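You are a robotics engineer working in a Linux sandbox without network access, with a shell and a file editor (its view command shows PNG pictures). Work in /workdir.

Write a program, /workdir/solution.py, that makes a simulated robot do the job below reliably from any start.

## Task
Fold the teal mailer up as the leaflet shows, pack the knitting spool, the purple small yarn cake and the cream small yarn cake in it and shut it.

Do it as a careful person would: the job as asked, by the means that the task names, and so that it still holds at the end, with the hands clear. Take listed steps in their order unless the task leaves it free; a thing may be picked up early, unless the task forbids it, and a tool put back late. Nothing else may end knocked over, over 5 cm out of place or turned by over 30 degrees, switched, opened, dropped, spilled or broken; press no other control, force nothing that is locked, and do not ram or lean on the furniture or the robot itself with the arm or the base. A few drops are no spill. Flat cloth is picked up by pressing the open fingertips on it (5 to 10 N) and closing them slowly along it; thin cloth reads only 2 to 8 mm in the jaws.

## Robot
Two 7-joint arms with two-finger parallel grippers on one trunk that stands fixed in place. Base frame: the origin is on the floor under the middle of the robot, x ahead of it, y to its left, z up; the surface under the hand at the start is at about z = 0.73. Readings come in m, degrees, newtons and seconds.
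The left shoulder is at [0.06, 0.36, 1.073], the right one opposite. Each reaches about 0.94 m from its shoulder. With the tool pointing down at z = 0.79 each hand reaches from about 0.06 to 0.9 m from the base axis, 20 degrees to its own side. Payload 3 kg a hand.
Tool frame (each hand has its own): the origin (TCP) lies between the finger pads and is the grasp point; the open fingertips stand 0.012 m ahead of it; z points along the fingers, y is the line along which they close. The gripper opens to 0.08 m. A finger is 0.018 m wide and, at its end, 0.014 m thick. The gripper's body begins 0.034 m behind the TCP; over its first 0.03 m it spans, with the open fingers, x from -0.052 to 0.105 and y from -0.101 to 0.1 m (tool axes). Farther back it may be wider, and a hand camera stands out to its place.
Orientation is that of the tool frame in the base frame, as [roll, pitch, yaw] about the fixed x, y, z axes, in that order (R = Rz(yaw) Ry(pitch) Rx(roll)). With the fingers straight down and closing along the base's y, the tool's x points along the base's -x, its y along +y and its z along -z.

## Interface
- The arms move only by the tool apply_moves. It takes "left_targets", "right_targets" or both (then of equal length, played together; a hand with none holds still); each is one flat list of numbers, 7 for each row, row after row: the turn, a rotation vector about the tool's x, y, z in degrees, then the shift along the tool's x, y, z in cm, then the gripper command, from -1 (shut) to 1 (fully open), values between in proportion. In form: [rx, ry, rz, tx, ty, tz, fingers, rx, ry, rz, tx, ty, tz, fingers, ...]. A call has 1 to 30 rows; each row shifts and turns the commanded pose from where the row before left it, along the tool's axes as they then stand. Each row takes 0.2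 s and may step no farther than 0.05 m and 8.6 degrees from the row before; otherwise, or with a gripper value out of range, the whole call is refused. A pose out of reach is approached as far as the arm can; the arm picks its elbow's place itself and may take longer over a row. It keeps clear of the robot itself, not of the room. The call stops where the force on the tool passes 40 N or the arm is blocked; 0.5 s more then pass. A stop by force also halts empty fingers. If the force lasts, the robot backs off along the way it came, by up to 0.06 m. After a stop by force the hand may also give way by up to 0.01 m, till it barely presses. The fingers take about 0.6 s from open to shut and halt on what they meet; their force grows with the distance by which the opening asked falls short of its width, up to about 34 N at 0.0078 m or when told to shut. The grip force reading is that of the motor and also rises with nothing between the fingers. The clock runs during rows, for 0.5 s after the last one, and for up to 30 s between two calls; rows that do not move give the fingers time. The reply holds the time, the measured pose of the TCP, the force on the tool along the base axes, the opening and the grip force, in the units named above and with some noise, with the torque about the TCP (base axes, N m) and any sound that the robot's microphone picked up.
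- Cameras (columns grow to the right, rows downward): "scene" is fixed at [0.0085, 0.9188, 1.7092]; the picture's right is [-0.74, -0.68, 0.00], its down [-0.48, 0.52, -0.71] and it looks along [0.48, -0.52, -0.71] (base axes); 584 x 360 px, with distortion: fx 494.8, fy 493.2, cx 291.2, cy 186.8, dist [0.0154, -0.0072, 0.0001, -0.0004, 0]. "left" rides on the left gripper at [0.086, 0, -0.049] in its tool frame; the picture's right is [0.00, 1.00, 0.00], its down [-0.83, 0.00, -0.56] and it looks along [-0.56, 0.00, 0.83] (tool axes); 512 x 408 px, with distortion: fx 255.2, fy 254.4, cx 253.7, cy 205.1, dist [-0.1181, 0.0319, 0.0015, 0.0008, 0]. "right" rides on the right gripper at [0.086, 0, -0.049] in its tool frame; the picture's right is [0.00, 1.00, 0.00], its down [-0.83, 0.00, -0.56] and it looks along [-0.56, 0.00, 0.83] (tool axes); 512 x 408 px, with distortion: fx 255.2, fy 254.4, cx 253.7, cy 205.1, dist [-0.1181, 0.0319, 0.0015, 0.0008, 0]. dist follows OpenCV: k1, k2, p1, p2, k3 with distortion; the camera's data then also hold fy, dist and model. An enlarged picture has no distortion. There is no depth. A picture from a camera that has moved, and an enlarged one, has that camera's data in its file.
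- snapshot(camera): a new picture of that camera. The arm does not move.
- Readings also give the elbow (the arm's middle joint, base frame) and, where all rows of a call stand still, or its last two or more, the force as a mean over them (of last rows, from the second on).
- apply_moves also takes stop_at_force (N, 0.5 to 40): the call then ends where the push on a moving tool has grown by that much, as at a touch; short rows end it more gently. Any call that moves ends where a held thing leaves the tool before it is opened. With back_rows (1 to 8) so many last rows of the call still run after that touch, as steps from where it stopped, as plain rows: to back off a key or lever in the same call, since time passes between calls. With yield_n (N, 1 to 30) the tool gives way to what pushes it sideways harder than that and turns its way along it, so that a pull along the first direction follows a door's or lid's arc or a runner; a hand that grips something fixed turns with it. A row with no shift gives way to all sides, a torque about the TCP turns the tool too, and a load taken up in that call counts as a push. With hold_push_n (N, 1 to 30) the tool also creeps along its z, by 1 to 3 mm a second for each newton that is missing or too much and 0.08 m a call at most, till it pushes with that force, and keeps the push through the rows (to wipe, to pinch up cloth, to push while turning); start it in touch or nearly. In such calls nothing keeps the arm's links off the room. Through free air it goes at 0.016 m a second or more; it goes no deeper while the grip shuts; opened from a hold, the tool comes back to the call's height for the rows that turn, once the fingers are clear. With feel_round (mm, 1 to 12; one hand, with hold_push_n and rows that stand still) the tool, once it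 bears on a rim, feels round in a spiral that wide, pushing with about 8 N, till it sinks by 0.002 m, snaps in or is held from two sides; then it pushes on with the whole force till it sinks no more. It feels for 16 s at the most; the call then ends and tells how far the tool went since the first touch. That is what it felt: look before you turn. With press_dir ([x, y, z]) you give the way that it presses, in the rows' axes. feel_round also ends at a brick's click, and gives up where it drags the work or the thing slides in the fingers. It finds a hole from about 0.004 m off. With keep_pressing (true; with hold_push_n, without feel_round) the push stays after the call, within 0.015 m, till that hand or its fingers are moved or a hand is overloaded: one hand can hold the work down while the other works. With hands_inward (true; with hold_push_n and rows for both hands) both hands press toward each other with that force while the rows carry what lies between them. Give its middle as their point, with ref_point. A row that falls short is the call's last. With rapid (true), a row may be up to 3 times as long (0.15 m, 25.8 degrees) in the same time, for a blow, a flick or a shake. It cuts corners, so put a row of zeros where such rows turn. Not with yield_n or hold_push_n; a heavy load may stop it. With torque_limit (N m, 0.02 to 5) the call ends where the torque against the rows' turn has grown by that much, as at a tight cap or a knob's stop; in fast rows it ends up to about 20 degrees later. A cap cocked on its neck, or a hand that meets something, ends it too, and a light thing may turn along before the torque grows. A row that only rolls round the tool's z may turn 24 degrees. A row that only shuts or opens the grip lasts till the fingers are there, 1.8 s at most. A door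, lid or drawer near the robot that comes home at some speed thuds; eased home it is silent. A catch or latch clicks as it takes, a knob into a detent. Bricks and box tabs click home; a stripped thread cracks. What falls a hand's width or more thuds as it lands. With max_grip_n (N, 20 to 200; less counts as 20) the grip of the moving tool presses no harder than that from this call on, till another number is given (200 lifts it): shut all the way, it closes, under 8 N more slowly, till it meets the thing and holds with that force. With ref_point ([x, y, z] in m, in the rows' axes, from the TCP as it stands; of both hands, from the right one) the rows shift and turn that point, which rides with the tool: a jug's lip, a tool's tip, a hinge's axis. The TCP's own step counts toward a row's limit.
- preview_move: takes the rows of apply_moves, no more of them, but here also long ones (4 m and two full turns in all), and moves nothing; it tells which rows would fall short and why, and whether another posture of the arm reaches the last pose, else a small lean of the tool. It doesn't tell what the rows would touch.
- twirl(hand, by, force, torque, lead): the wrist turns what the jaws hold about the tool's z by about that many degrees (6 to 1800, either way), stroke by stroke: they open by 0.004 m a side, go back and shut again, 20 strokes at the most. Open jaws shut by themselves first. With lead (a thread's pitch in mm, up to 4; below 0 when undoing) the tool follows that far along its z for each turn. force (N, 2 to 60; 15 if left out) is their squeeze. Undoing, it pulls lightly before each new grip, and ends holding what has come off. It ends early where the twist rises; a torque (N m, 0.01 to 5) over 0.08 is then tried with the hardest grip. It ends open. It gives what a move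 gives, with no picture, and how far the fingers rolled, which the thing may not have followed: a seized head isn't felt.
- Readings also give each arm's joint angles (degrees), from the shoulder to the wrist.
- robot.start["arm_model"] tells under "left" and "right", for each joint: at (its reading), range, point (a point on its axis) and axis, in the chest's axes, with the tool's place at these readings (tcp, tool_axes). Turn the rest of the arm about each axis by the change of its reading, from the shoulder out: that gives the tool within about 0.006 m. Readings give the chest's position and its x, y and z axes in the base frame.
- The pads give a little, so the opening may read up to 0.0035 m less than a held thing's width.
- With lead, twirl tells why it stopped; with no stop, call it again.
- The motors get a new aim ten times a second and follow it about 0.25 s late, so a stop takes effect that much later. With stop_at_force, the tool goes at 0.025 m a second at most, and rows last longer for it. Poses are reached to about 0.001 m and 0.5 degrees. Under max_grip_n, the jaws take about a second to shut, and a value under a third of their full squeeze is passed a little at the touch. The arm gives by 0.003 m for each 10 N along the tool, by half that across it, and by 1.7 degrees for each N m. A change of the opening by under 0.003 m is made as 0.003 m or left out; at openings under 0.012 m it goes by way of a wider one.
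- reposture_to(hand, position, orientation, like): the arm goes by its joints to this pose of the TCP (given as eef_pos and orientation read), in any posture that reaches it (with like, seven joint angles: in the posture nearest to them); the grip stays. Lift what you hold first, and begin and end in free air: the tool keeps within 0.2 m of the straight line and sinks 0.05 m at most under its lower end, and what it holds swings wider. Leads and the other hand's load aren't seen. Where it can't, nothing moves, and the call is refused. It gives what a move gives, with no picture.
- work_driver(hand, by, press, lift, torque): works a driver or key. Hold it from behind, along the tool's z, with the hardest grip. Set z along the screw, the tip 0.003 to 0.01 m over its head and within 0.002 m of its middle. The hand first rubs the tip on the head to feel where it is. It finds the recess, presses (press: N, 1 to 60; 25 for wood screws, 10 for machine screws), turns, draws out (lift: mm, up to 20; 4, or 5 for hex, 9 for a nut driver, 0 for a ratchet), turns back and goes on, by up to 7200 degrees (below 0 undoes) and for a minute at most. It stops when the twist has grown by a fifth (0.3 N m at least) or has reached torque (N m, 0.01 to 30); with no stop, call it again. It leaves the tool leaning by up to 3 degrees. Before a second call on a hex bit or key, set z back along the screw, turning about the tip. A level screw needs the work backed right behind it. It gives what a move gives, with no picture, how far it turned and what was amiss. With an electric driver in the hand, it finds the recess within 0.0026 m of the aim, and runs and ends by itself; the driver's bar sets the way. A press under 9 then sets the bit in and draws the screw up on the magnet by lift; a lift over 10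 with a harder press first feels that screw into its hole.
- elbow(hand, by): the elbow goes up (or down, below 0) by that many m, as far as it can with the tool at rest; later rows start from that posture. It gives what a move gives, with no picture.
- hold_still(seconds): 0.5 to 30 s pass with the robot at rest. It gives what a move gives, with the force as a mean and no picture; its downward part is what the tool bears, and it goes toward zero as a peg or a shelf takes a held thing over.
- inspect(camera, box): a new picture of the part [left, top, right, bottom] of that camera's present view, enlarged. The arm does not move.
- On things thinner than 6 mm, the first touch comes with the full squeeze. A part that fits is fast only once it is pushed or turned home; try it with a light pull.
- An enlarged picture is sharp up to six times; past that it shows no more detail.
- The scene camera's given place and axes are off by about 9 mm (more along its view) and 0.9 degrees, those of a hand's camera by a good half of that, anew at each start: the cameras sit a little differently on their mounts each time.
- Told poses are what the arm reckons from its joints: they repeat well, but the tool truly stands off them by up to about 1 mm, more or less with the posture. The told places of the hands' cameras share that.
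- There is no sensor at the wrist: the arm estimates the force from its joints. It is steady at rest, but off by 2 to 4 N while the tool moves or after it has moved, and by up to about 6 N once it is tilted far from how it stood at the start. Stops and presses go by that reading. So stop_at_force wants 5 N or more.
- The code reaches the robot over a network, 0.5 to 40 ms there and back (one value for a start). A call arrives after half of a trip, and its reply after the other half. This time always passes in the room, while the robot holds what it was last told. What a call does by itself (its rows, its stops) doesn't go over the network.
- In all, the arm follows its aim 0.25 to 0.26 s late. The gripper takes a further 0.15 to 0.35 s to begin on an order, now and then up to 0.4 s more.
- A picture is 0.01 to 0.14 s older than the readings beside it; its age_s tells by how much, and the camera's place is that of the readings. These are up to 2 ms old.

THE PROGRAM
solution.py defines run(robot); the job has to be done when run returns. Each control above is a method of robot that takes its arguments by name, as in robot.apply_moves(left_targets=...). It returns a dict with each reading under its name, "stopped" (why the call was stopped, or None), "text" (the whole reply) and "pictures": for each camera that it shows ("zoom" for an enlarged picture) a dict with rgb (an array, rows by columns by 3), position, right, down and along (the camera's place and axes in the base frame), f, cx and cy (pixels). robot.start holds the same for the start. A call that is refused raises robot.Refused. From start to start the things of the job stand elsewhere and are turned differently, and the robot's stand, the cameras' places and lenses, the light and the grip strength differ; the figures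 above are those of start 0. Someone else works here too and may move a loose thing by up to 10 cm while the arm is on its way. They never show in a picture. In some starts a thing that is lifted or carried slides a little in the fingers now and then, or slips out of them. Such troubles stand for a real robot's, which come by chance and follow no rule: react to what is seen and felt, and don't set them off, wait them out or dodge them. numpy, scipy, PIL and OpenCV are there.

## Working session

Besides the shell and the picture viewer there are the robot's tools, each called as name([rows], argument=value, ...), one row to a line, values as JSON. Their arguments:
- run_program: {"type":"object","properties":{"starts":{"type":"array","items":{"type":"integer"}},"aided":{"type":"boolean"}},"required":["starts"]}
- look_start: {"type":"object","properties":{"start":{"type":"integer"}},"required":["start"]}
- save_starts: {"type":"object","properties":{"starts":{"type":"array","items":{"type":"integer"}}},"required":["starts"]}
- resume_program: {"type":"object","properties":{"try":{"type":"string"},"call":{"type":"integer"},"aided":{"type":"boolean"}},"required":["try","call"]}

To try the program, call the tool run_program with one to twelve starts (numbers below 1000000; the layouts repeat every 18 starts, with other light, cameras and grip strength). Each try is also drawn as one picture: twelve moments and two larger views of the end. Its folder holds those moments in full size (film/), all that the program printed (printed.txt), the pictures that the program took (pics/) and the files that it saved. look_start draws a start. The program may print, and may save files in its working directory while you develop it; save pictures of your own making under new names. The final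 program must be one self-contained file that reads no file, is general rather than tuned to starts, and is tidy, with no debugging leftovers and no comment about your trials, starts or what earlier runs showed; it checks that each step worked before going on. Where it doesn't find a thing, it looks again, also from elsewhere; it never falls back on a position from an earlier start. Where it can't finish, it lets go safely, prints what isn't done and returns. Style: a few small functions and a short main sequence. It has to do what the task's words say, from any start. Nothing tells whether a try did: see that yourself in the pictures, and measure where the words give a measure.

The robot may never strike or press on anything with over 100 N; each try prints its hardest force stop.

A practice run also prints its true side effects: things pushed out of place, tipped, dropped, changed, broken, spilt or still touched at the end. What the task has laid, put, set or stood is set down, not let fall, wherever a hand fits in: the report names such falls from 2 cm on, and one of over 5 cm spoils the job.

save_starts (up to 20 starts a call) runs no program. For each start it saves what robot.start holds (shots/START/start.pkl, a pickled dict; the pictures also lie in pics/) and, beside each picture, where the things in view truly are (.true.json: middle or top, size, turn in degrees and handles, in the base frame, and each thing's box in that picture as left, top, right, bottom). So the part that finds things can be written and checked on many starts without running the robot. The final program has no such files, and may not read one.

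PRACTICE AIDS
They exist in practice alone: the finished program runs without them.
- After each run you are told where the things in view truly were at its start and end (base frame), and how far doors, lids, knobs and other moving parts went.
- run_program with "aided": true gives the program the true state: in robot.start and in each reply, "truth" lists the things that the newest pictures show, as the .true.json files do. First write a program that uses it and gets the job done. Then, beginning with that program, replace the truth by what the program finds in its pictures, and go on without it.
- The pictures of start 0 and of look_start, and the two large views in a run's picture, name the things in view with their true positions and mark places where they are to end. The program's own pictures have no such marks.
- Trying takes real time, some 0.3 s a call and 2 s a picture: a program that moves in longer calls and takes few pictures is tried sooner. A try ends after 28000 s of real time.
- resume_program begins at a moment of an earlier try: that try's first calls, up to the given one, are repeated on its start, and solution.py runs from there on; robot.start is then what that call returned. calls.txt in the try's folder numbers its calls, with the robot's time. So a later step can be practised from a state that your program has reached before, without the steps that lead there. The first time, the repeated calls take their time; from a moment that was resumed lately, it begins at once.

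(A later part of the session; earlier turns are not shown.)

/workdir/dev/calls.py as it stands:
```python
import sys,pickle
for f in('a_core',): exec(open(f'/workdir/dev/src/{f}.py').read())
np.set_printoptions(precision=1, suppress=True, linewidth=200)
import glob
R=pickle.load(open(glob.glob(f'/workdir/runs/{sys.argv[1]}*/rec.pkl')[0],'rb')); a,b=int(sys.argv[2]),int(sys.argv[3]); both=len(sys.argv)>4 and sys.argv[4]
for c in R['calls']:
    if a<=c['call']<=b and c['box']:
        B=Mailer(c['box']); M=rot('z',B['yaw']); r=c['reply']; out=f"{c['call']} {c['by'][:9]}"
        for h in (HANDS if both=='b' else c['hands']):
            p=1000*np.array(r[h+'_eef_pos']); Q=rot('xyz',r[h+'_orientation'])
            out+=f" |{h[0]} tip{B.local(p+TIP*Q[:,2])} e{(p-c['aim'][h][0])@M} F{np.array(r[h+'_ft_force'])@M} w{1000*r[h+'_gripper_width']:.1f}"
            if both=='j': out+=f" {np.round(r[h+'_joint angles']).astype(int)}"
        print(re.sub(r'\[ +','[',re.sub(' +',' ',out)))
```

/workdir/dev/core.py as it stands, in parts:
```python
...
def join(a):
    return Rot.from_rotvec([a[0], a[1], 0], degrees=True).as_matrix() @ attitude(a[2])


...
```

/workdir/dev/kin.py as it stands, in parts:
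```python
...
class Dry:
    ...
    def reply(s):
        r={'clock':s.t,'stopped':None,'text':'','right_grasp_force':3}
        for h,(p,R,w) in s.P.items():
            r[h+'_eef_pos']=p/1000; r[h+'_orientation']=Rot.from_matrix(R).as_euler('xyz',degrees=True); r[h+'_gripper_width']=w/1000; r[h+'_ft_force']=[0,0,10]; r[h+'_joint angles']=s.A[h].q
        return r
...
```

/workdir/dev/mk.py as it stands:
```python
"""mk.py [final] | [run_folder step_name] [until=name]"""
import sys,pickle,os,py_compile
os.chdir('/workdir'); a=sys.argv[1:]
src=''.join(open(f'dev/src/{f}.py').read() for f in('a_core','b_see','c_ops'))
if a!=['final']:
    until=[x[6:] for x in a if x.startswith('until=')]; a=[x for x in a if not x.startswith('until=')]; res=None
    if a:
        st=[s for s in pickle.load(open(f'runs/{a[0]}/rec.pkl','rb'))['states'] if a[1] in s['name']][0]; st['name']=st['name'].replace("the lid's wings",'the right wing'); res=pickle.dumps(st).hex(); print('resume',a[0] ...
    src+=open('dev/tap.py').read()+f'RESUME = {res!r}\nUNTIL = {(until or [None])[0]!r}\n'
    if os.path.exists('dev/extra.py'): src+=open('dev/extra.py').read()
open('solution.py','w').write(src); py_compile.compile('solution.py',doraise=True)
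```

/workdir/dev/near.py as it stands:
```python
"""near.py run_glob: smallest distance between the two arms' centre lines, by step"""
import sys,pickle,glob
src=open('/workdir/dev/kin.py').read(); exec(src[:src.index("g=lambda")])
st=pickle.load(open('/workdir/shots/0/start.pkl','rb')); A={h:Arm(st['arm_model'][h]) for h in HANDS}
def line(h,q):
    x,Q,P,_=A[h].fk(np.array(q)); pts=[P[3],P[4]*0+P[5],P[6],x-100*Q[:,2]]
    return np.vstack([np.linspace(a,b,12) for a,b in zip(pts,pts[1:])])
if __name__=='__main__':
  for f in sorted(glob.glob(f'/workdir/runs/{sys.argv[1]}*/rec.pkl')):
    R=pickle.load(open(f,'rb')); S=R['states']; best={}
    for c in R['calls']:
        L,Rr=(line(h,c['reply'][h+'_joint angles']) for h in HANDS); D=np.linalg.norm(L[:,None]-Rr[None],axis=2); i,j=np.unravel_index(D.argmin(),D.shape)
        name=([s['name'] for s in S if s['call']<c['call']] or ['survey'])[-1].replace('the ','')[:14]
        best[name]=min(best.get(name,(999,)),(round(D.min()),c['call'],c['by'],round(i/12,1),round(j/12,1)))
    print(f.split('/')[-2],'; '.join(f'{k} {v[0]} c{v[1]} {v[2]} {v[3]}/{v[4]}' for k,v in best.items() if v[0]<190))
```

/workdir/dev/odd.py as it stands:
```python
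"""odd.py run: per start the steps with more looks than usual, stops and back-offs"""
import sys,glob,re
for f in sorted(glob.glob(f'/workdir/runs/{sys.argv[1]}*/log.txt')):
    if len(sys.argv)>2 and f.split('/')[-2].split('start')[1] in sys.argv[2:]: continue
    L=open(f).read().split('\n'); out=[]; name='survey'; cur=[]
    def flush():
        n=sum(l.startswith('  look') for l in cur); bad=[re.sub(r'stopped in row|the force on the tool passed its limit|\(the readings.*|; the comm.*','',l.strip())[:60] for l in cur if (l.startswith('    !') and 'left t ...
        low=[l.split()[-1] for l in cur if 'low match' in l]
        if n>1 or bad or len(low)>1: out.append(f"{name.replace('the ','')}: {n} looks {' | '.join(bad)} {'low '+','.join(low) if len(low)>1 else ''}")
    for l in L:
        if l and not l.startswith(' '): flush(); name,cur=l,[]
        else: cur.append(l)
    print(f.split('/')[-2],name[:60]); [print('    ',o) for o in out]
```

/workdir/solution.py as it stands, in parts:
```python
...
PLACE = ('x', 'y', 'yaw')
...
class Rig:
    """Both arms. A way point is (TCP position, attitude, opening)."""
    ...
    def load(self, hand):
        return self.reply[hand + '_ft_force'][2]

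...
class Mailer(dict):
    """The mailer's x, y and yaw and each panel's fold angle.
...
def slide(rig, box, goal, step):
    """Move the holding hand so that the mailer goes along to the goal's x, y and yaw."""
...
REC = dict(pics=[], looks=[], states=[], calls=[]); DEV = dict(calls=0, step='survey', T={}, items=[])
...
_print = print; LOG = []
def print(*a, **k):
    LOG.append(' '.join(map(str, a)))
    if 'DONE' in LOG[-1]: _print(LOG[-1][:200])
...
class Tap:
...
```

```bash
cd /workdir; python dev/calls.py 084_start40 193 214 b; echo; python dev/calls.py 084_start40 214 226 b; echo; python dev/calls.py 084_start40 71 100 b
```

```text
194 pinch |l tip[-139.5 10. 246.7] e[-0.2 0.1 -0.3] F[-0.2 0.6 0.1] w80.0 |r tip[66.2 -90.6 129.8] e[0.2 -0.6 -0.2] F[-1.6 -3.3 0.9] w50.2
195 pinch |l tip[-139.4 10.1 246.7] e[-0.1 0.2 -0.3] F[-0.5 0.3 -0.4] w80.0 |r tip[56.9 -56.3 34.5] e[0.9 0.2 -0.5] F[0.8 -3.5 0.2] w50.2
196 pinch |l tip[-139.4 10.1 246.7] e[-0.1 0.2 -0.3] F[-0.6 0.3 -0.4] w80.0 |r tip[57. -56.2 36. ] e[1. 0.2 1. ] F[0.4 -4.2 3.2] w2.8
197 pinch |l tip[-139.7 9.7 246.6] e[-0.4 -0.2 -0.4] F[-0.6 0.3 -0.4] w80.0 |r tip[56.7 -56.2 36. ] e[0.7 0.3 5. ] F[2. -6.2 11. ] w2.8
198 ears |l tip[-132.9 127.7 33.2] e[-4.9 0.9 3.3] F[-7.4 1.3 4. ] w79.8 |r tip[59.5 -54.8 35.4] e[3.5 1.6 4.4] F[6.6 -6.2 10.3] w3.6
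199 ears |l tip[-110.6 27.4 28.8] e[1. -2.9 2.3] F[-0.2 -7.8 4.8] w80.0 |r tip[56.5 -53.5 34.8] e[0.5 2.7 3.8] F[-2.4 0.5 6.1] w5.0
201 ears |l tip[-170.7 19.2 75.3] e[-0.4 0.7 0.3] F[-0.8 0.2 -0.3] w80.0 |r tip[57.2 -55.5 34.8] e[1.2 0.9 3.8] F[1.9 -3.6 7.7] w2.8
202 ears |l tip[-175.7 -86.2 28.1] e[-0.7 0.2 0.1] F[-0.4 -0.6 -0.6] w80.0 |r tip[57.1 -55.9 34.8] e[1.1 0.5 3.8] F[1.6 -3.9 7.7] w2.8
203 ears |l tip[-110.5 -25.9 28.8] e[-0.3 1. 0.8] F[0.1 1.4 1. ] w80.0 |r tip[57. -55.9 34.8] e[1. 0.5 3.8] F[0.3 -2.9 7.2] w2.8
205 ears |l tip[-170.8 -18.5 75.7] e[-0.5 0. 0.7] F[-0.2 0.2 -0.4] w80.0 |r tip[56.9 -56. 34.7] e[0.9 0.4 3.7] F[0.8 -3.2 7. ] w2.8
206 let_go |l tip[-170.9 -18.3 75.5] e[-0.6 0.2 0.5] F[-0.1 0.1 -0.3] w80.0 |r tip[56.6 -56.7 34.7] e[0.6 -0.2 0.2] F[-0.1 -3.1 1.4] w2.8
207 let_go |l tip[-170.8 -18.3 75.5] e[-0.5 0.2 0.5] F[-0.1 0.1 -0.3] w80.0 |r tip[56.6 -56.8 34.7] e[0.6 -0.3 0.2] F[-0.1 -3.3 0.5] w39.8
208 let_go |l tip[-170.9 -18.3 75.5] e[-0.6 0.2 0.5] F[-0.1 -0. -0.5] w80.0 |r tip[56.6 -56.4 44.5] e[0.6 0.1 -0. ] F[0.2 -4.1 1. ] w39.8
209 let_go |l tip[-170.7 -18.3 75.6] e[-0.4 0.2 0.6] F[-1.2 -0.7 -0.2] w80.0 |r tip[56.6 -56.5 134.7] e[0.6 0. 0.2] F[-1.7 -2.4 0.4] w39.8
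210 look |l tip[-138.5 10. 247.8] e[-0.8 0. 0.8] F[-0.6 -0.7 -0.3] w80.0 |r tip[138.9 11.5 246.8] e[1. 0. -0.2] F[-1.2 -1.6 0.5] w80.0

215 pinch |l tip[-139.4 9.1 247.4] e[0.1 0. 0.4] F[-0.4 -0.8 -0.1] w80.0 |r tip[66.5 -90.5 129.3] e[0.5 -0.6 -0.7] F[0. -1.9 1.1] w49.8
216 pinch |l tip[-139.5 9.1 247.4] e[-0. 0. 0.4] F[0.2 -0.8 0. ] w80.0 |r tip[56.2 -56.9 35.2] e[0.2 -0.4 0.2] F[-1.5 -2.6 0.9] w49.8
217 pinch |l tip[-139.5 9.1 247.4] e[-0. 0. 0.4] F[0.2 -0.7 -0.1] w80.0 |r tip[56.8 -56.8 35.9] e[0.8 -0.3 0.9] F[-0.6 -2.6 3.9] w2.8
218 pinch |l tip[-139.4 9.1 247.5] e[0.1 0. 0.5] F[-0.2 -0.2 -0.3] w80.0 |r tip[56.7 -56.6 35.9] e[0.7 -0.1 4.9] F[-0.1 -3.6 9.5] w2.8
219 ears |l tip[-127.6 127. 30.4] e[0.4 0.2 0.4] F[0.3 -0.9 -1.4] w80.0 |r tip[56.7 -56.4 35.9] e[0.7 0.1 4.9] F[0.1 -4. 10.8] w2.8
220 ears |l tip[-112.1 29.7 27.3] e[-0.4 -0.6 0.8] F[-1.6 -0.5 -1.3] w80.0 |r tip[56.4 -56.2 35.9] e[0.4 0.3 4.9] F[1. -4.6 11. ] w2.8
222 ears |l tip[-170.9 18.5 75.3] e[-0.6 0. 0.3] F[-0.9 0.5 -1. ] w80.0 |r tip[56.3 -56.2 35.8] e[0.3 0.3 4.8] F[-0.4 -3.7 9.6] w2.8
223 let_go |l tip[-170.5 18.7 75.1] e[-0.2 0.2 0.1] F[-1.1 0.3 -1. ] w80.0 |r tip[56.3 -56.3 35.8] e[0.3 0.2 1.3] F[-1.7 -1.9 2.5] w2.8
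224 let_go |l tip[-170.5 18.7 75.1] e[-0.2 0.2 0.1] F[-1.1 0.3 -1.1] w80.0 |r tip[56.4 -56.4 35. ] e[0.4 0.1 0.5] F[-1.4 -2. 0.8] w39.8
225 let_go |l tip[-170.5 18.7 75.1] e[-0.2 0.2 0.1] F[-1.1 0.3 -1. ] w80.0 |r tip[56.3 -56.5 45.1] e[0.3 0. 0.6] F[-0.8 -2.5 0.9] w39.8
226 let_go |l tip[-170.6 18.9 74.9] e[-0.3 0.4 -0.1] F[-1.3 1.2 -0.9] w80.0 |r tip[56.5 -56.6 134.1] e[0.5 -0.1 -0.4] F[-1.1 -3.6 0.5] w39.8

72 bring |l tip[-117.8 122.7 247.3] e[0. 0.1 0.3] F[0.6 -0.4 0.2] w80.0 |r tip[140.3 -130.5 278.3] e[-0.1 0.9 -0.2] F[-2.8 -1. 0. ] w80.0
73 hold_down |l tip[-30.1 20.1 16.2] e[-0.1 0. 0.2] F[0.2 1.8 0.3] w80.0 |r tip[140. -130.6 278.4] e[-0.4 0.8 -0.1] F[-2.4 -0.6 0.7] w80.0
74 hold_down |l tip[-30.2 19.8 8.3] e[-0.2 -0.2 0.3] F[-0.3 -0.2 0.4] w80.0 |r tip[140.2 -130.5 278.4] e[-0.2 0.9 -0.1] F[-2.3 -0.7 0.7] w80.0
75 hold_down |l tip[-30.3 19.7 2.9] e[-0.3 -0.3 3.9] F[-2.4 -2.3 11.6] w80.0 |r tip[140.2 -130.7 278.5] e[-0.2 0.7 -0. ] F[-2.3 -0.6 0.7] w80.0
76 press |l tip[-30.3 19.7 2.9] e[-0.3 -0.3 4.5] F[-2.4 -2.1 11.5] w80.0 |r tip[140.2 -130.7 278.5] e[-0.2 0.7 -0. ] F[-2.4 -0.6 0.8] w80.0
77 hold_down |l tip[-30.3 19.7 2.9] e[-0.3 -0.3 4.5] F[-2.5 -2.1 11.6] w80.0 |r tip[140.2 -130.7 278.5] e[-0.2 0.7 -0. ] F[-2.4 -0.6 0.8] w80.0
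78 slide |l tip[-27.4 31.9 3. ] e[0. 0. 0.] F[-0.3 0.3 0.4] w80.0 |r tip[140.3 -130.5 278.4] e[-0. 0.9 -0.1] F[-2.3 -0.6 1.3] w80.0
79 back_off |l tip[-27.3 31.8 3.1] e[0.1 -0.1 0.1] F[-0.4 0.5 -0.3] w80.0 |r tip[140.3 -130.4 278.4] e[-0.1 1. -0.1] F[-2.1 -0.6 1.2] w80.0
80 back_off |l tip[-28.1 31.7 63.1] e[-0.6 -0.2 0.1] F[-0.2 -0.5 0. ] w80.0 |r tip[140.3 -130.5 278.3] e[-0. 0.9 -0.2] F[-2.2 -0.5 1. ] w80.0
81 look |l tip[-120.6 104.6 247.2] e[0.7 -0.1 0.2] F[0.1 0.7 -0.2] w80.0 |r tip[91.9 -72.4 247.4] e[1.6 -0.5 0.4] F[-1.2 -0.5 0.7] w80.0
86 hold_down |l tip[-30.1 28.9 21.9] e[-0.1 -0. 0.8] F[0.6 -2.4 -0.7] w80.0 |r tip[88.7 -79.7 247.3] e[0.4 -0.5 0.3] F[-1.8 -1. 1.2] w80.0
87 hold_down |l tip[-29.7 28.3 13.3] e[0.3 -0.6 0.2] F[0.8 -1.2 -1.4] w80.0 |r tip[88.9 -79.7 247.3] e[0.6 -0.4 0.3] F[-1.6 -0.9 1.2] w80.0
88 hold_down |l tip[-29.5 28.4 8.6] e[0.4 -0.5 4.5] F[-2.5 -4.3 12.6] w79.8 |r tip[88.7 -79.9 247.5] e[0.4 -0.7 0.5] F[-1.8 -0.7 1.1] w80.0
89 press |l tip[-29.5 28.5 8.6] e[0.5 -0.4 5. ] F[-2.6 -4.4 12.6] w79.8 |r tip[88.8 -80. 247.5] e[0.5 -0.7 0.5] F[-1.6 -0.9 1.1] w80.0
90 press |l tip[-29.6 28.5 8.5] e[0.4 -0.3 6.6] F[-3.7 -5.9 19.5] w79.8 |r tip[88.7 -80. 247.6] e[0.4 -0.8 0.6] F[-1.7 -0.9 1. ] w80.0
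91 hold_down |l tip[-29.3 28. 8.7] e[0.7 4.9 6.8] F[-4.5 6. 22.3] w79.8 |r tip[88.8 -80. 247.5] e[0.5 -0.8 0.5] F[-1.3 -1. 1.1] w80.0
92 prise |l tip[-29.1 27.4 8.4] e[0.9 4.3 6.5] F[0.7 5. 15.9] w79.8 |r tip[38.5 -172.8 8. ] e[0.5 0.2 0.7] F[-1.3 -0.1 0. ] w80.0
93 prise |l tip[-29.1 27.4 8.4] e[0.9 4.3 6.5] F[1.1 4.8 15.9] w79.8 |r tip[37.7 -167.7 -0.5] e[-0.2 0.2 0.5] F[-2.1 -1.8 1.8] w80.0
94 prise |l tip[-29.2 27.7 8.4] e[0.7 4.6 6.6] F[1. 5.6 14.5] w79.8 |r tip[38.6 -162.6 -0.5] e[0.6 -3.1 0.5] F[-0.7 -12.8 4.9] w78.0
95 prise |l tip[-29.4 28.1 8.2] e[0.5 4.9 6.4] F[-0.2 6.5 13.9] w80.0 |r tip[38.9 -129.1 49.5] e[0.9 -0.8 2.6] F[-1.3 -9.3 7.6] w78.6
96 prise |l tip[-29.3 27.6 8.2] e[0.6 4.4 6.3] F[0. 5.2 14.4] w79.6 |r tip[37.9 -179.2 29.9] e[-0. 0.2 0.3] F[-1.4 -1.1 -0.1] w80.0
97 front_wal |l tip[-29.4 27.3 8.2] e[0.6 4.2 6.3] F[-0.2 4.9 15.3] w79.8 |r tip[37.7 -171.4 23. ] e[-0.3 0.2 -0.3] F[-0.7 -1.2 0.1] w80.0
98 front_wal |l tip[-29.2 28.2 8.7] e[0. 0. 0.] F[0.5 -0.3 -1.4] w80.0 |r tip[37.2 -71. 32.9] e[0. 0. 0.] F[-0.9 -1.1 3.5] w80.0
99 back_off |l tip[-29.2 28.1 8.6] e[-0.1 -0.1 -0.1] F[0.3 -0.7 -1.8] w80.0 |r tip[37.2 -71.1 33. ] e[0. 0. 0.1] F[-1.1 -1.2 3.9] w80.0
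100 back_off |l tip[-29.2 28. 8.6] e[-0.1 -0.2 -0.1] F[0.4 -0.5 0.5] w80.0 |r tip[37.2 -72.6 62.3] e[0. 0. 0.] F[-0.6 -0.7 0.5] w80.0
```

```bash
cd /workdir; python dev/near.py 084; python dev/odd.py 084; python dev/calls.py 084_start40 72 99 j | cut -c1-160
```

```text
084_start40 front wall 180 c87 hold_down 0.5/1.9; lid's crease 167 c124 let_go 0.8/2.9; back wall 151 c168 back_wall 0.8/1.9; left ears 172 c199 ears 0.9/1.8
084_start41 front wall 188 c84 front_wall 1.7/2.9; lid's crease 176 c111 let_go 0.8/2.9; back wall 160 c155 back_wall 0.8/1.9; left ears 182 c186 ears 0.9/2.9; left wall 182 c277 latch 1.3/2.9; shutting lid 161 c450 shut 2.9/2.9
084_start44 front wall 188 c55 front_wall 1.8/2.9; lid's crease 161 c106 let_go 0.7/2.9; back wall 152 c171 back_wall 0.8/1.9; left ears 172 c202 ears 0.9/1.8; left wall 178 c292 latch 1.2/2.9; shutting lid 164 c513 shut 2.9/2.9
084_start45 back wall 185 c196 back_wall 1.4/1.9; left ears 180 c227 ears 0.9/1.9; shutting lid 163 c499 shut 2.9/2.9
084_start47 front wall 186 c128 front_wall 1.7/2.9; lid's crease 161 c155 let_go 0.7/2.9; back wall 150 c199 back_wall 0.8/1.9; left ears 181 c291 ears 0.9/2.9; left wall 182 c393 latch 1.3/2.9; shutting lid 164 c567 shut 2.9/2.9
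084_start48 front wall 185 c98 front_wall 1.7/2.9; lid's crease 166 c125 let_go 0.7/2.9; back wall 151 c168 back_wall 0.8/1.9; left ears 174 c199 ears 0.9/1.8; left wall 180 c289 latch 1.2/2.9; shutting lid 164 c468 shut 2.9/2.9
084_start50 back wall 153 c202 back_wall 0.8/1.9; left ears 177 c233 ears 0.9/1.9; left wall 184 c366 latch 1.3/2.9; shutting lid 164 c538 shut 2.9/2.9
084_start52 front wall 184 c100 back_off 0.8/2.9; lid's crease 168 c141 let_go 0.7/2.9; back wall 154 c184 back_wall 0.8/1.9; left ears 177 c215 ears 0.9/1.8; left wall 178 c313 latch 1.2/2.9; shutting lid 163 c498 shut 2.9/2.9
084_start40 NOT DONE: the left ears (it did not stay as it should)
     front wall: 6 looks ! 78  3 (left hand):  at 40 N  | ! 98  19 (left hand):  at 40 N  | ~ 100 right hand out of reach, approached as far as the arm  
     left ears: 7 looks  
084_start41 DONE
     front wall: 5 looks  
     left ears: 2 looks  
     packing knitting spool: 2 looks  
084_start44 DONE
     front wall: 3 looks  
     lid's crease: 2 looks ~ 106 right hand out of reach, approached as far as the arm  | back off: right hand out of reach, approached as far as the  
     raising lid: 2 looks  
     left ears: 2 looks  
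     packing knitting spool: 2 looks  
     packing cream yarn cake: 3 looks back off: the cream yarn cake is not between the fingers | back off: the cream yarn cake is not between the fingers 
     right wing: 1 looks  low 0.63,0.62
     left wing: 1 looks  low 0.62,0.64
084_start45 DONE
     front wall: 5 looks  
     lid's crease: 3 looks  
     left ears: 2 looks  
     packing knitting spool: 2 looks  
084_start47 DONE
     front wall: 8 looks ! 48  14 (left hand):  at 40 N  
     back wall: 3 looks  
     left ears: 3 looks  
     right ears: 2 looks  
     packing knitting spool: 2 looks  
084_start48 DONE
     front wall: 6 looks ! 48  14 (left hand):  at 40 N  
     left ears: 2 looks  
     packing knitting spool: 2 looks  
     right wing: 1 looks  low 0.68,0.15
084_start50 DONE
     front wall: 8 looks ! 112  6 (left hand):  at 40 N  
     left ears: 3 looks  
     right ears: 2 looks  
     packing knitting spool: 2 looks  
084_start52 DONE
     front wall: 6 looks ! 78  3 (left hand):  at 40 N  | ! 98  19 (left hand):  at 40 N  
     lid's crease: 2 looks  
     left ears: 2 looks  
     packing knitting spool: 2 looks  
72 bring |r tip[140.3 -130.5 278.3] e[-0.1 0.9 -0.2] F[-2.8 -1. 0. ] w80.0 [10 -4 28 133 12 44 -50]
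73 hold_down |l tip[-30.1 20.1 16.2] e[-0.1 0. 0.2] F[0.2 1.8 0.3] w80.0 [71 34 -40 141 61 24 -73]
74 hold_down |l tip[-30.2 19.8 8.3] e[-0.2 -0.2 0.3] F[-0.3 -0.2 0.4] w80.0 [70 35 -38 140 63 23 -74]
75 hold_down |l tip[-30.3 19.7 2.9] e[-0.3 -0.3 3.9] F[-2.4 -2.3 11.6] w80.0 [69 36 -37 140 64 23 -75]
76 press |l tip[-30.3 19.7 2.9] e[-0.3 -0.3 4.5] F[-2.4 -2.1 11.5] w80.0 [69 36 -37 140 64 23 -75]
77 hold_down |l tip[-30.3 19.7 2.9] e[-0.3 -0.3 4.5] F[-2.5 -2.1 11.6] w80.0 [69 36 -37 140 64 23 -75]
78 slide |l tip[-27.4 31.9 3. ] e[0. 0. 0.] F[-0.3 0.3 0.4] w80.0 [67 36 -37 139 63 24 -76]
79 back_off |l tip[-27.3 31.8 3.1] e[0.1 -0.1 0.1] F[-0.4 0.5 -0.3] w80.0 [67 36 -37 139 63 24 -76]
80 back_off |l tip[-28.1 31.7 63.1] e[-0.6 -0.2 0.1] F[-0.2 -0.5 0. ] w80.0 [76 27 -49 144 49 27 -65]
81 look |l tip[-120.6 104.6 247.2] e[0.7 -0.1 0.2] F[0.1 0.7 -0.2] w80.0 [130 26 -127 148 31 52 -100] |r tip[91.9 -72.4 247.4] e[1.6 -0.5 0.4] F[-1.2 -0.5 0.7] 
86 hold_down |l tip[-30.1 28.9 21.9] e[-0.1 -0. 0.8] F[0.6 -2.4 -0.7] w80.0 [57 49 -50 120 64 81 4]
87 hold_down |l tip[-29.7 28.3 13.3] e[0.3 -0.6 0.2] F[0.8 -1.2 -1.4] w80.0 [56 50 -49 120 65 81 3]
88 hold_down |l tip[-29.5 28.4 8.6] e[0.4 -0.5 4.5] F[-2.5 -4.3 12.6] w79.8 [56 51 -48 119 66 81 3]
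89 press |l tip[-29.5 28.5 8.6] e[0.5 -0.4 5. ] F[-2.6 -4.4 12.6] w79.8 [56 51 -48 119 66 81 3]
90 press |l tip[-29.6 28.5 8.5] e[0.4 -0.3 6.6] F[-3.7 -5.9 19.5] w79.8 [56 51 -48 119 66 81 3]
91 hold_down |l tip[-29.3 28. 8.7] e[0.7 4.9 6.8] F[-4.5 6. 22.3] w79.8 [55 50 -47 120 65 79 3]
92 prise |r tip[38.5 -172.8 8. ] e[0.5 0.2 0.7] F[-1.3 -0.1 0. ] w80.0 [26 33 20 132 -34 19 -54]
93 prise |r tip[37.7 -167.7 -0.5] e[-0.2 0.2 0.5] F[-2.1 -1.8 1.8] w80.0 [27 35 19 131 -35 19 -53]
94 prise |r tip[38.6 -162.6 -0.5] e[0.6 -3.1 0.5] F[-0.7 -12.8 4.9] w78.0 [27 35 20 130 -35 20 -53]
95 prise |r tip[38.9 -129.1 49.5] e[0.9 -0.8 2.6] F[-1.3 -9.3 7.6] w78.6 [23 31 25 126 -29 27 -59]
96 prise |r tip[37.9 -179.2 29.9] e[-0. 0.2 0.3] F[-1.4 -1.1 -0.1] w80.0 [24 29 23 135 -32 21 -55]
97 front_wal |r tip[37.7 -171.4 23. ] e[-0.3 0.2 -0.3] F[-0.7 -1.2 0.1] w80.0 [24 31 23 133 -33 21 -55]
98 front_wal |r tip[37.2 -71. 32.9] e[0. 0. 0.] F[-0.9 -1.1 3.5] w80.0 [25 40 24 114 -30 32 -61]
99 back_off |r tip[37.2 -71.1 33. ] e[0. 0. 0.1] F[-1.1 -1.2 3.9] w80.0 [25 40 24 114 -29 32 -61]
```

```bash
cd /workdir; ls runs/084_start40; ls runs/084_start40/film; sed -n 74,102p runs/084_start40/calls.txt | cut -c1-300; cat runs/084_start40/printed.txt | head
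```

```text
calls.txt
film
film.png
log.txt
pics
printed.txt
rec.pkl
solution.py
00_0s.png
01_28s.png
02_54s.png
03_80s.png
04_104s.png
05_131s.png
06_158s.png
07_197s.png
08_245s.png
09_306s.png
10_377s.png
11_468s.png
74 92.9 s apply_moves
75 94.0 s apply_moves
76 94.8 s apply_moves
77 95.5 s apply_moves
78 96.8 s apply_moves
79 98.1 s apply_moves
80 99.4 s apply_moves
81 102.0 s apply_moves
82 102.8 s reposture_to
83 103.5 s reposture_to
84 103.6 s snapshot
85 103.7 s snapshot
86 109.4 s apply_moves
87 110.3 s apply_moves
88 111.4 s apply_moves
89 112.2 s apply_moves
90 112.9 s apply_moves
91 114.0 s apply_moves
92 117.3 s apply_moves
93 118.6 s apply_moves
94 120.3 s apply_moves
95 123.7 s apply_moves
96 126.0 s apply_moves
97 126.7 s apply_moves
98 131.2 s apply_moves
99 132.6 s apply_moves
100 133.7 s apply_moves
101 135.1 s apply_moves
102 136.4 s apply_moves
NOT DONE: the left ears (it did not stay as it should)
```

```bash
cd /workdir; cat > dev/atcall.py <<'EOF'
"""atcall.py run call exp_file: dev build that resumes right after that call and runs exp(rig, box) from the file"""
import pickle,sys,subprocess,glob
run=glob.glob(f'/workdir/runs/{sys.argv[1]}*')[0]; R=pickle.load(open(run+'/rec.pkl','rb')); call=int(sys.argv[2])
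subprocess.run(['python','/workdir/dev/mk.py'])
c=[c for c in R['calls'] if c['call']<=call][-1]
st=dict(R['states'][0],box=c['box'],aim=c['aim'],call=call)
open('/workdir/solution.py','a').write(open(sys.argv[3]).read()+f'''
def run(robot):
    rig = Rig(Tap(robot)); st = pickle.loads(bytes.fromhex('{pickle.dumps(st).hex()}'))
    box = DEV['box'] = Mailer(st['box']); rig.mounts, rig.aim, DEV['calls'] = st['mounts'], st['aim'], st['call']
    try: exp(rig, box, st['edge'])
    except Trouble as why: _print('Trouble', why)
    finally: pickle.dump(REC, open('rec.pkl', 'wb')); open('log.txt', 'w').write('\\n'.join(LOG) + '\\n')
'''); print(run,call)
EOF
cat > dev/x1.py <<'EOF'
def exp(rig, box, edge):
    rig.holder = 'left'
    place = (min(edge + 110, 595), 178, -50)
    now = np.array([box[k] for k in PLACE]); way = place - now
    try: slide(rig, box, now + way, 12)
    except Trouble as why: pass
    _print(rig.reply['text'])
EOF
python dev/atcall.py 084_start40 77 dev/x1.py; grep -n "look\|!" runs/084_start52/log.txt | head -9 | cut -c1-120;  grep -n "look\|!" runs/084_start47/log.txt | head -9 | cut -c1-120; grep -n "look\|!" runs/084_start48/log.txt | head -7 | cut -c1-120; grep -n "look\|!" runs/084_start50/log.txt | head -9 | cut -c1-120
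```

```text
/workdir/runs/084_start40 77
4:  look c26 t30 q0.97 at 551,168,-88.6 err [-0.1 -0.2] 0.2 front=-1/0
5:  look c41 t50 q0.97 at 528,152,-66.3 err [-0.2 -0.1] 0.2 front=-0/0
6:  look c56 t67 q0.95 at 520,160,-55.4 err [0.2 0.2] 0.6 front=-0/0
7:  look c71 t84 q0.96 at 530,172,-46.3 err [-0.4 -0.1] 0.3 front=-1/0
8:    ! 78 stopped in row 3 (left hand): the force on the tool passed its limit at 40 N (the readings are from after the
10:  look c85 t99 q0.97 at 537,175,-49.0 err [ 0.2 -0.1] 0.4 front=-0/0 Rfe=-1/0 Lfe=-2/nan
11:    ! 98 stopped in row 19 (left hand): the force on the tool passed its limit at 40 N (the readings are from after t
13:  look c107 t136 q0.93 at 557,192,-45.7 err [-0.2 -0.3] 0.1 front=74/74 Rfe=-1/-1 Lfe=-1/-1
15:  look c124 t156 q0.87 at 542,177,-50.0 err [-0.1  0.2] 0.3 front=74/74
5:  look c26 t28 q1.00 at 526,193,-102.8 err [-0.2  0.2] -0.2 front=-1/nan
6:  look c41 t49 q0.99 at 514,165,-81.3 err [-0.3 -0.1] 0.0 front=0/nan
7:    ! 48 stopped in row 14 (left hand): the force on the tool passed its limit at 40 N (the readings are from after th
9:  look c55 t66 q0.95 at 509,167,-73.0 err [0.4 0.1] 0.2 front=1/nan Rfe=0/0 Lfe=-2/nan
10:  look c70 t83 q0.97 at 525,176,-64.3 err [-0.3  0.1] 0.1 front=1/0
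11:  look c85 t100 q0.97 at 526,174,-56.6 err [-0.4  0.3] -0.1 front=2/0
12:  look c100 t119 q0.95 at 530,175,-49.8 err [-0.1 -0.2] -0.4 front=2/0
13:  look c115 t134 q0.96 at 538,177,-50.3 err [ 0.2 -0.3] -0.1 front=2/0
14:  look c138 t178 q0.93 at 538,177,-49.2 err [-0.  -0.3] -0.1 front=84/84 Rfe=-6/-7 Lfe=-7/nan
4:  look c26 t30 q1.00 at 547,168,-92.8 err [-0.1  0.5] 0.1 front=-1/nan
5:  look c41 t50 q0.99 at 528,153,-71.8 err [ 0.1 -0.1] 0.1 front=-0/0
6:    ! 48 stopped in row 14 (left hand): the force on the tool passed its limit at 40 N (the readings are from after th
8:  look c55 t68 q0.94 at 521,159,-62.6 err [ 0.3 -0.1] 0.1 front=1/0 Rfe=-1/0 Lfe=-2/nan
9:  look c70 t86 q0.98 at 533,174,-56.7 err [0.7 0.5] 0.1 front=1/0
10:  look c85 t102 q0.98 at 534,176,-53.1 err [0.3 0.3] 0.0 front=1/0
11:  look c108 t146 q0.95 at 534,176,-52.1 err [-0.2  0.3] 0.2 front=84/84 Rfe=-12/-8 Lfe=-7/-8
5:  look c26 t30 q1.00 at 490,158,-105.5 err [ 0.5 -0.4] 0.2 front=-0/nan
6:  look c41 t53 q1.00 at 473,159,-86.7 err [-0.2 -0.2] -0.1 front=0/nan
7:  look c56 t74 q0.96 at 460,158,-70.5 err [-0.5 -0.3] -0.3 front=-1/0
8:  look c71 t95 q0.98 at 462,159,-57.1 err [-0.1 -0.4] 0.2 front=1/0
9:  look c88 t112 q0.98 at 467,169,-52.5 err [0.3 0.1] -0.2 front=1/0
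10:  look c103 t127 q0.97 at 481,175,-48.6 err [ 0.1 -0.2] 0.1 front=1/0
11:    ! 112 stopped in row 6 (left hand): the force on the tool passed its limit at 40 N (the readings are from after t
13:  look c121 t153 q0.99 at 482,176,-48.2 err [0.  0.1] -0.3 front=1/0 Rfe=-1/0 Lfe=-1/nan
14:  look c143 t196 q0.99 at 482,175,-47.1 err [ 0.2 -0.2] -0.1 front=84/84 Rfe=-8/-9 Lfe=-7/nan
```

resume_program(try="084_start40", call=77, aided=true)

```text
start 40: the program ran to its end; ended at 97 s after 1 calls; force stops 0; side effects: kit box is still touched; kit box back is still touched; picture: runs/085_start40/film.png
truly, at the start (base frame, m): teal mailer middle [0.525, 0.085, 0.731], turned -105.0 degrees; knitting spool middle [0.723, -0.333, 0.751], turned 42.0 degrees; teal mailer inside top [0.529, 0.084, 0.733], turned -105.0 degrees; small yarn cake middle [0.677, -0.264, 0.753], turned -138.0 degrees; small yarn cake middle [0.602, -0.217, 0.753], turned -98.0 degrees; teal mailer left back ear middle [0.634, 0.175, 0.731], turned to 0.0 degrees (shut 90.0, open 0.0); teal mailer left lid wing middle [0.713, 0.142, 0.731], turned to 0.0 degrees (shut 90.0, open 0.0); teal mailer back wall middle [0.606, 0.064, 0.731], turned to -0.0 degrees (shut 90.0, open 0.0); teal mailer lid middle [0.686, 0.043, 0.731], turned to -0.0 degrees (shut 90.0, open 0.0); teal mailer left outer wall middle [0.555, 0.202, 0.731], turned to -0.0 degrees (shut 90.0, open 0.0); teal mailer left wall top middle [0.563, 0.232, 0.731], turned to 0.0 degrees (shut 90.0, open 0.0); teal mailer left inner wall middle [0.571, 0.262, 0.731], turned to 0.0 degrees (shut 90.0, open 0.0); teal mailer tuck flap middle [0.762, 0.023, 0.731], turned to -0.0 degrees (shut 90.0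, open 0.0); teal mailer left front ear middle [0.474, 0.217, 0.731], turned to -0.0 degrees (shut 90.0, open 0.0); teal mailer right lid wing middle [0.661, -0.056, 0.731], turned to 0.0 degrees (shut 90.0, open 0.0); teal mailer right back ear middle [0.576, -0.047, 0.731], turned to 0.0 degrees (shut 90.0, open 0.0)
truly, at the end (base frame, m): teal mailer middle [0.484, 0.174, 0.731], turned -50.0 degrees; knitting spool middle [0.723, -0.333, 0.751], turned 42.0 degrees; teal mailer inside top [0.487, 0.177, 0.733], turned -50.0 degrees; small yarn cake middle [0.677, -0.264, 0.753], turned -138.0 degrees; small yarn cake middle [0.602, -0.217, 0.753], turned -98.0 degrees; teal mailer back wall middle [0.548, 0.228, 0.731], turned to -0.0 degrees (shut 90.0, open 0.0); teal mailer left outer wall middle [0.406, 0.267, 0.732], turned to 0.0 degrees (shut 90.0, open 0.0); teal mailer left back ear middle [0.474, 0.315, 0.732], turned to 0.0 degrees (shut 90.0, open 0.0); teal mailer front wall middle [0.419, 0.121, 0.732], turned to 0.0 degrees (shut 90.0, open 0.0); teal mailer left wall top middle [0.387, 0.291, 0.732], turned to 0.0 degrees (shut 90.0, open 0.0); teal mailer left front ear middle [0.347, 0.21, 0.732], turned to 0.0 degrees (shut 90.0, open 0.0); teal mailer lid middle [0.612, 0.28, 0.731], turned to 0.0 degrees (shut 90.0, open 0.0); teal mailer right outer wall middle [0.561, 0.081, 0.732], turned to 0.0 degrees (shut 90.0, open 0.0); teal mailer left inner wall middle [0.367, 0.314, 0.732], turned to 0.0 degrees (shut 90.0, open 0.0); teal mailer right back ear middle [0.62, 0.138, 0.732], turned to 0.1 degrees (shut 90.0, open 0.0); teal mailer left lid wing middle [0.548, 0.36, 0.732], turned to 0.0 degrees (shut 90.0, open 0.0)
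truly, parts that move: teal mailer left back ear turns from 90 (shut) to 0 (open) degrees: 0 at the start, 0 to 0 on the way, 0 at the end; teal mailer left lid wing turns from 90 (shut) to 0 (open) degrees: 0 at the start, 0 to 0 on the way, 0 at the end; teal mailer back wall turns from 90 (shut) to 0 (open) degrees: -0 at the start, -0 to -0 on the way, -0 at the end; teal mailer lid turns from 90 (shut) to 0 (open) degrees: -0 at the start, -0 to -0 on the way, 0 at the end; teal mailer left outer wall turns from 90 (shut) to 0 (open) degrees: -0 at the start, -0 to -0 on the way, 0 at the end; teal mailer left wall top turns from 90 (shut) to 0 (open) degrees: 0 at the start, 0 to 0 on the way, 0 at the end; teal mailer left inner wall turns from 90 (shut) to 0 (open) degrees: 0 at the start, 0 to 0 on the way, 0 at the end; teal mailer tuck flap turns from 90 (shut) to 0 (open) degrees: -0 at the start, -0 to -0 on the way, 0 at the end
clock: 96.6
left_eef_pos: [0.4843, 0.2128, 0.7453]
left_orientation: [-179.9, 0.0, 129.8]
left_ft_force: [-2.7, -1.0, 11.4]
left_ft_torque: [-0.25, 0.2, 0.15]
left_gripper_width: 0.08
left_grasp_force: 0.0
left_joint angles: [66.7, 36.6, -37.5, 138.0, 63.1, 24.1, -76.0]
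left_elbow: [0.202, 0.158, 1.2869]
right_eef_pos: [0.462, -0.0241, 1.0208]
right_orientation: [-179.8, 9.9, -100.0]
right_ft_force: [-1.8, 1.4, 0.8]
right_ft_torque: [-0.06, -0.1, 0.0]
right_gripper_width: 0.08
right_grasp_force: 0.1
right_joint angles: [10.5, -4.4, 27.7, 133.2, 12.3, 43.8, -50.1]
right_elbow: [0.1011, -0.3129, 1.3938]
left joints allow a turn about the tool's z of: [220.0, -200.0]
chest position: [-0.0003, -0.0002, 1.073]
chest axes: [[1.0, 0.0, 0.0003], [0.0, 1.0, 0.0002], [-0.0003, -0.0002, 1.0]]
```

```bash
cd /workdir; cat > solution.py <<'EOF'
def run(robot):
    print(robot.start['stopped']); print(robot.start['text'][:1500])
EOF
python - <<'EOF'
import pickle
st=pickle.load(open('shots/0/start.pkl','rb'))
for h in ('left','right'):
    print([j['range'] for j in st['arm_model'][h]['joints']] if 'joints' in st['arm_model'][h] else st['arm_model'][h])
EOF
```

```text
{'at': [6.56, 4.49, 4.31, 115.08, -0.39, 60.43, 11.11], 'range': [[-164.0, 164.0], [-99.0, 99.0], [-164.0, 164.0], [6.0, 174.0], [-164.0, 164.0], [-33.0, 179.0], [-209.0, 119.0]], 'point': [[0.06, 0.36, 0.0], [0.06, 0.36, 0.0], [0.0846, 0.3572, 0.315], [0.1654, 0.3416, 0.3086], [0.5332, 0.2704, 0.1909], [0.5332, 0.2704, 0.1909], [0.6196, 0.2535, 0.0839]], 'axis': [[0.0, 0.0, -1.0], [0.1143, 0.9934, 0.0], [-0.0778, 0.0089, -0.9969], [0.1883, 0.9821, -0.0059], [-0.8538, 0.1667, 0.4933], [0.1916, 0.9815, 0.0], [-0.0002, 0.0, 1.0]], 'slides': [False, False, False, False, False, False, False], 'tcp': [0.6197, 0.2535, -0.0161], 'tool_axes': [[-1.0, -0.0012, -0.0002], [-0.0012, 1.0, 0.0], [0.0002, 0.0, -1.0]]}
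{'at': [7.37, -6.25, 5.44, 139.0, 0.83, 47.23, 12.23], 'range': [[-164.0, 164.0], [-99.0, 99.0], [-164.0, 164.0], [6.0, 174.0], [-164.0, 164.0], [-33.0, 179.0], [-209.0, 119.0]], 'point': [[0.06, -0.36, 0.0], [0.06, -0.36, 0.0], [0.0259, -0.3644, 0.3141], [0.1058, -0.3462, 0.3231], [0.4358, -0.2735, 0.1228], [0.4358, -0.2735, 0.1228], [0.5218, -0.2548, 0.0158]], 'axis': [[0.0, 0.0, 1.0], [-0.1283, 0.9917, 0.0], [-0.108, -0.014, 0.9941], [-0.2212, 0.9752, -0.0103], [0.7174, 0.1555, -0.6791], [-0.2116, 0.9774, 0.0004], [0.0, 0.0004, -1.0]], 'slides': [False, False, False, False, False, False, False], 'tcp': [0.5218, -0.2548, -0.0842], 'tool_axes': [[-1.0, 0.0002, 0.0], [0.0002, 1.0, 0.0003], [0.0, 0.0004, -1.0]]}
```

resume_program(try="084_start40", call=78, aided=false)

```text
start 40: the program ran to its end; ended at 97 s after 0 calls; force stops 1, the hardest at 40 N; side effects: none; picture: runs/086_start40/film.png
truly, at the start (base frame, m): teal mailer middle [0.525, 0.085, 0.731], turned -105.0 degrees; knitting spool middle [0.723, -0.333, 0.751], turned 42.0 degrees; teal mailer inside top [0.529, 0.084, 0.733], turned -105.0 degrees; small yarn cake middle [0.677, -0.264, 0.753], turned -138.0 degrees; small yarn cake middle [0.602, -0.217, 0.753], turned -98.0 degrees; teal mailer left back ear middle [0.634, 0.175, 0.731], turned to 0.0 degrees (shut 90.0, open 0.0); teal mailer left lid wing middle [0.713, 0.142, 0.731], turned to 0.0 degrees (shut 90.0, open 0.0); teal mailer back wall middle [0.606, 0.064, 0.731], turned to -0.0 degrees (shut 90.0, open 0.0); teal mailer lid middle [0.686, 0.043, 0.731], turned to -0.0 degrees (shut 90.0, open 0.0); teal mailer left outer wall middle [0.555, 0.202, 0.731], turned to -0.0 degrees (shut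 90.0, open 0.0); teal mailer left wall top middle [0.563, 0.232, 0.731], turned to 0.0 degrees (shut 90.0, open 0.0); teal mailer left inner wall middle [0.571, 0.262, 0.731], turned to 0.0 degrees (shut 90.0, open 0.0); teal mailer tuck flap middle [0.762, 0.023, 0.731], turned to -0.0 degrees (shut 90.0, open 0.0); teal mailer left front ear middle [0.474, 0.217, 0.731], turned to -0.0 degrees (shut 90.0, open 0.0); teal mailer right lid wing middle [0.661, -0.056, 0.731], turned to 0.0 degrees (shut 90.0, open 0.0); teal mailer right back ear middle [0.576, -0.047, 0.731], turned to 0.0 degrees (shut 90.0, open 0.0)
truly, at the end (base frame, m): teal mailer middle [0.481, 0.173, 0.732], turned -50.0 degrees; knitting spool middle [0.723, -0.333, 0.751], turned 42.0 degrees; teal mailer inside top [0.484, 0.175, 0.733], turned -50.0 degrees; small yarn cake middle [0.677, -0.264, 0.753], turned -138.0 degrees; small yarn cake middle [0.602, -0.217, 0.753], turned -98.0 degrees; teal mailer back wall middle [0.546, 0.227, 0.732], turned to -0.0 degrees (shut 90.0, open 0.0); teal mailer left outer wall middle [0.403, 0.266, 0.732], turned to 0.0 degrees (shut 90.0, open 0.0); teal mailer left back ear middle [0.471, 0.314, 0.732], turned to 0.0 degrees (shut 90.0, open 0.0); teal mailer front wall middle [0.417, 0.119, 0.732], turned to 0.0 degrees (shut 90.0, open 0.0); teal mailer left wall top middle [0.384, 0.289, 0.732], turned to 0.0 degrees (shut 90.0, open 0.0); teal mailer left front ear middle [0.344, 0.208, 0.732], turned to 0.0 degrees (shut 90.0, open 0.0); teal mailer lid middle [0.609, 0.28, 0.731], turned to 0.0 degrees (shut 90.0, open 0.0); teal mailer right outer wall middle [0.559, 0.08, 0.732], turned to 0.0 degrees (shut 90.0, open 0.0); teal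 mailer left inner wall middle [0.364, 0.313, 0.732], turned to 0.0 degrees (shut 90.0, open 0.0); teal mailer right back ear middle [0.618, 0.138, 0.732], turned to 0.1 degrees (shut 90.0, open 0.0); teal mailer left lid wing middle [0.544, 0.359, 0.732], turned to 0.0 degrees (shut 90.0, open 0.0)
truly, parts that move: teal mailer left back ear turns from 90 (shut) to 0 (open) degrees: 0 at the start, 0 to 0 on the way, 0 at the end; teal mailer left lid wing turns from 90 (shut) to 0 (open) degrees: 0 at the start, 0 to 0 on the way, 0 at the end; teal mailer back wall turns from 90 (shut) to 0 (open) degrees: -0 at the start, -0 to -0 on the way, -0 at the end; teal mailer lid turns from 90 (shut) to 0 (open) degrees: -0 at the start, -0 to -0 on the way, 0 at the end; teal mailer left outer wall turns from 90 (shut) to 0 (open) degrees: -0 at the start, -0 to -0 on the way, 0 at the end; teal mailer left wall top turns from 90 (shut) to 0 (open) degrees: 0 at the start, 0 to 0 on the way, 0 at the end; teal mailer left inner wall turns from 90 (shut) to 0 (open) degrees: 0 at the start, 0 to 0 on the way, 0 at the end; teal mailer tuck flap turns from 90 (shut) to 0 (open) degrees: -0 at the start, -0 to -0 on the way, -0 at the end
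stopped in row 3 (left hand): the force on the tool passed its limit at 40 N (the readings are from after the stop); the commanded pose is now the measured one
clock: 96.8
left_eef_pos: [0.4796, 0.2108, 0.7455]
left_orientation: [180.0, 0.1, 130.1]
left_ft_force: [0.0, 0.4, 0.4]
left_ft_torque: [-0.03, 0.11, 0.19]
left_gripper_width: 0.08
left_grasp_force: 0.1
left_joint angles: [67.3, 36.2, -37.4, 138.6, 63.4, 23.7, -75.6]
left_elbow: [0.199, 0.1581, 1.2889]
right_eef_pos: [0.4622, -0.0241, 1.0206]
right_orientation: [-179.8, 9.9, -100.0]
right_ft_force: [-1.9, 1.4, 1.3]
right_ft_torque: [-0.03, -0.13, -0.03]
right_gripper_width: 0.08
right_grasp_force: 0.2
right_joint angles: [10.5, -4.4, 27.7, 133.2, 12.3, 43.8, -50.1]
right_elbow: [0.1011, -0.3131, 1.3939]
left joints allow a turn about the tool's z of: [230.0, -200.0]
chest position: [-0.0, 0.0, 1.073]
chest axes: [[1.0, 0.0, 0.0], [0.0, 1.0, 0.0], [0.0, 0.0, 1.0]]
stops so far: 1, the hardest at 40 N
stopped in row 3 (left hand): the force on the tool passed its limit at 40 N (the readings are from after the stop); the commanded pose is now the measured one
```

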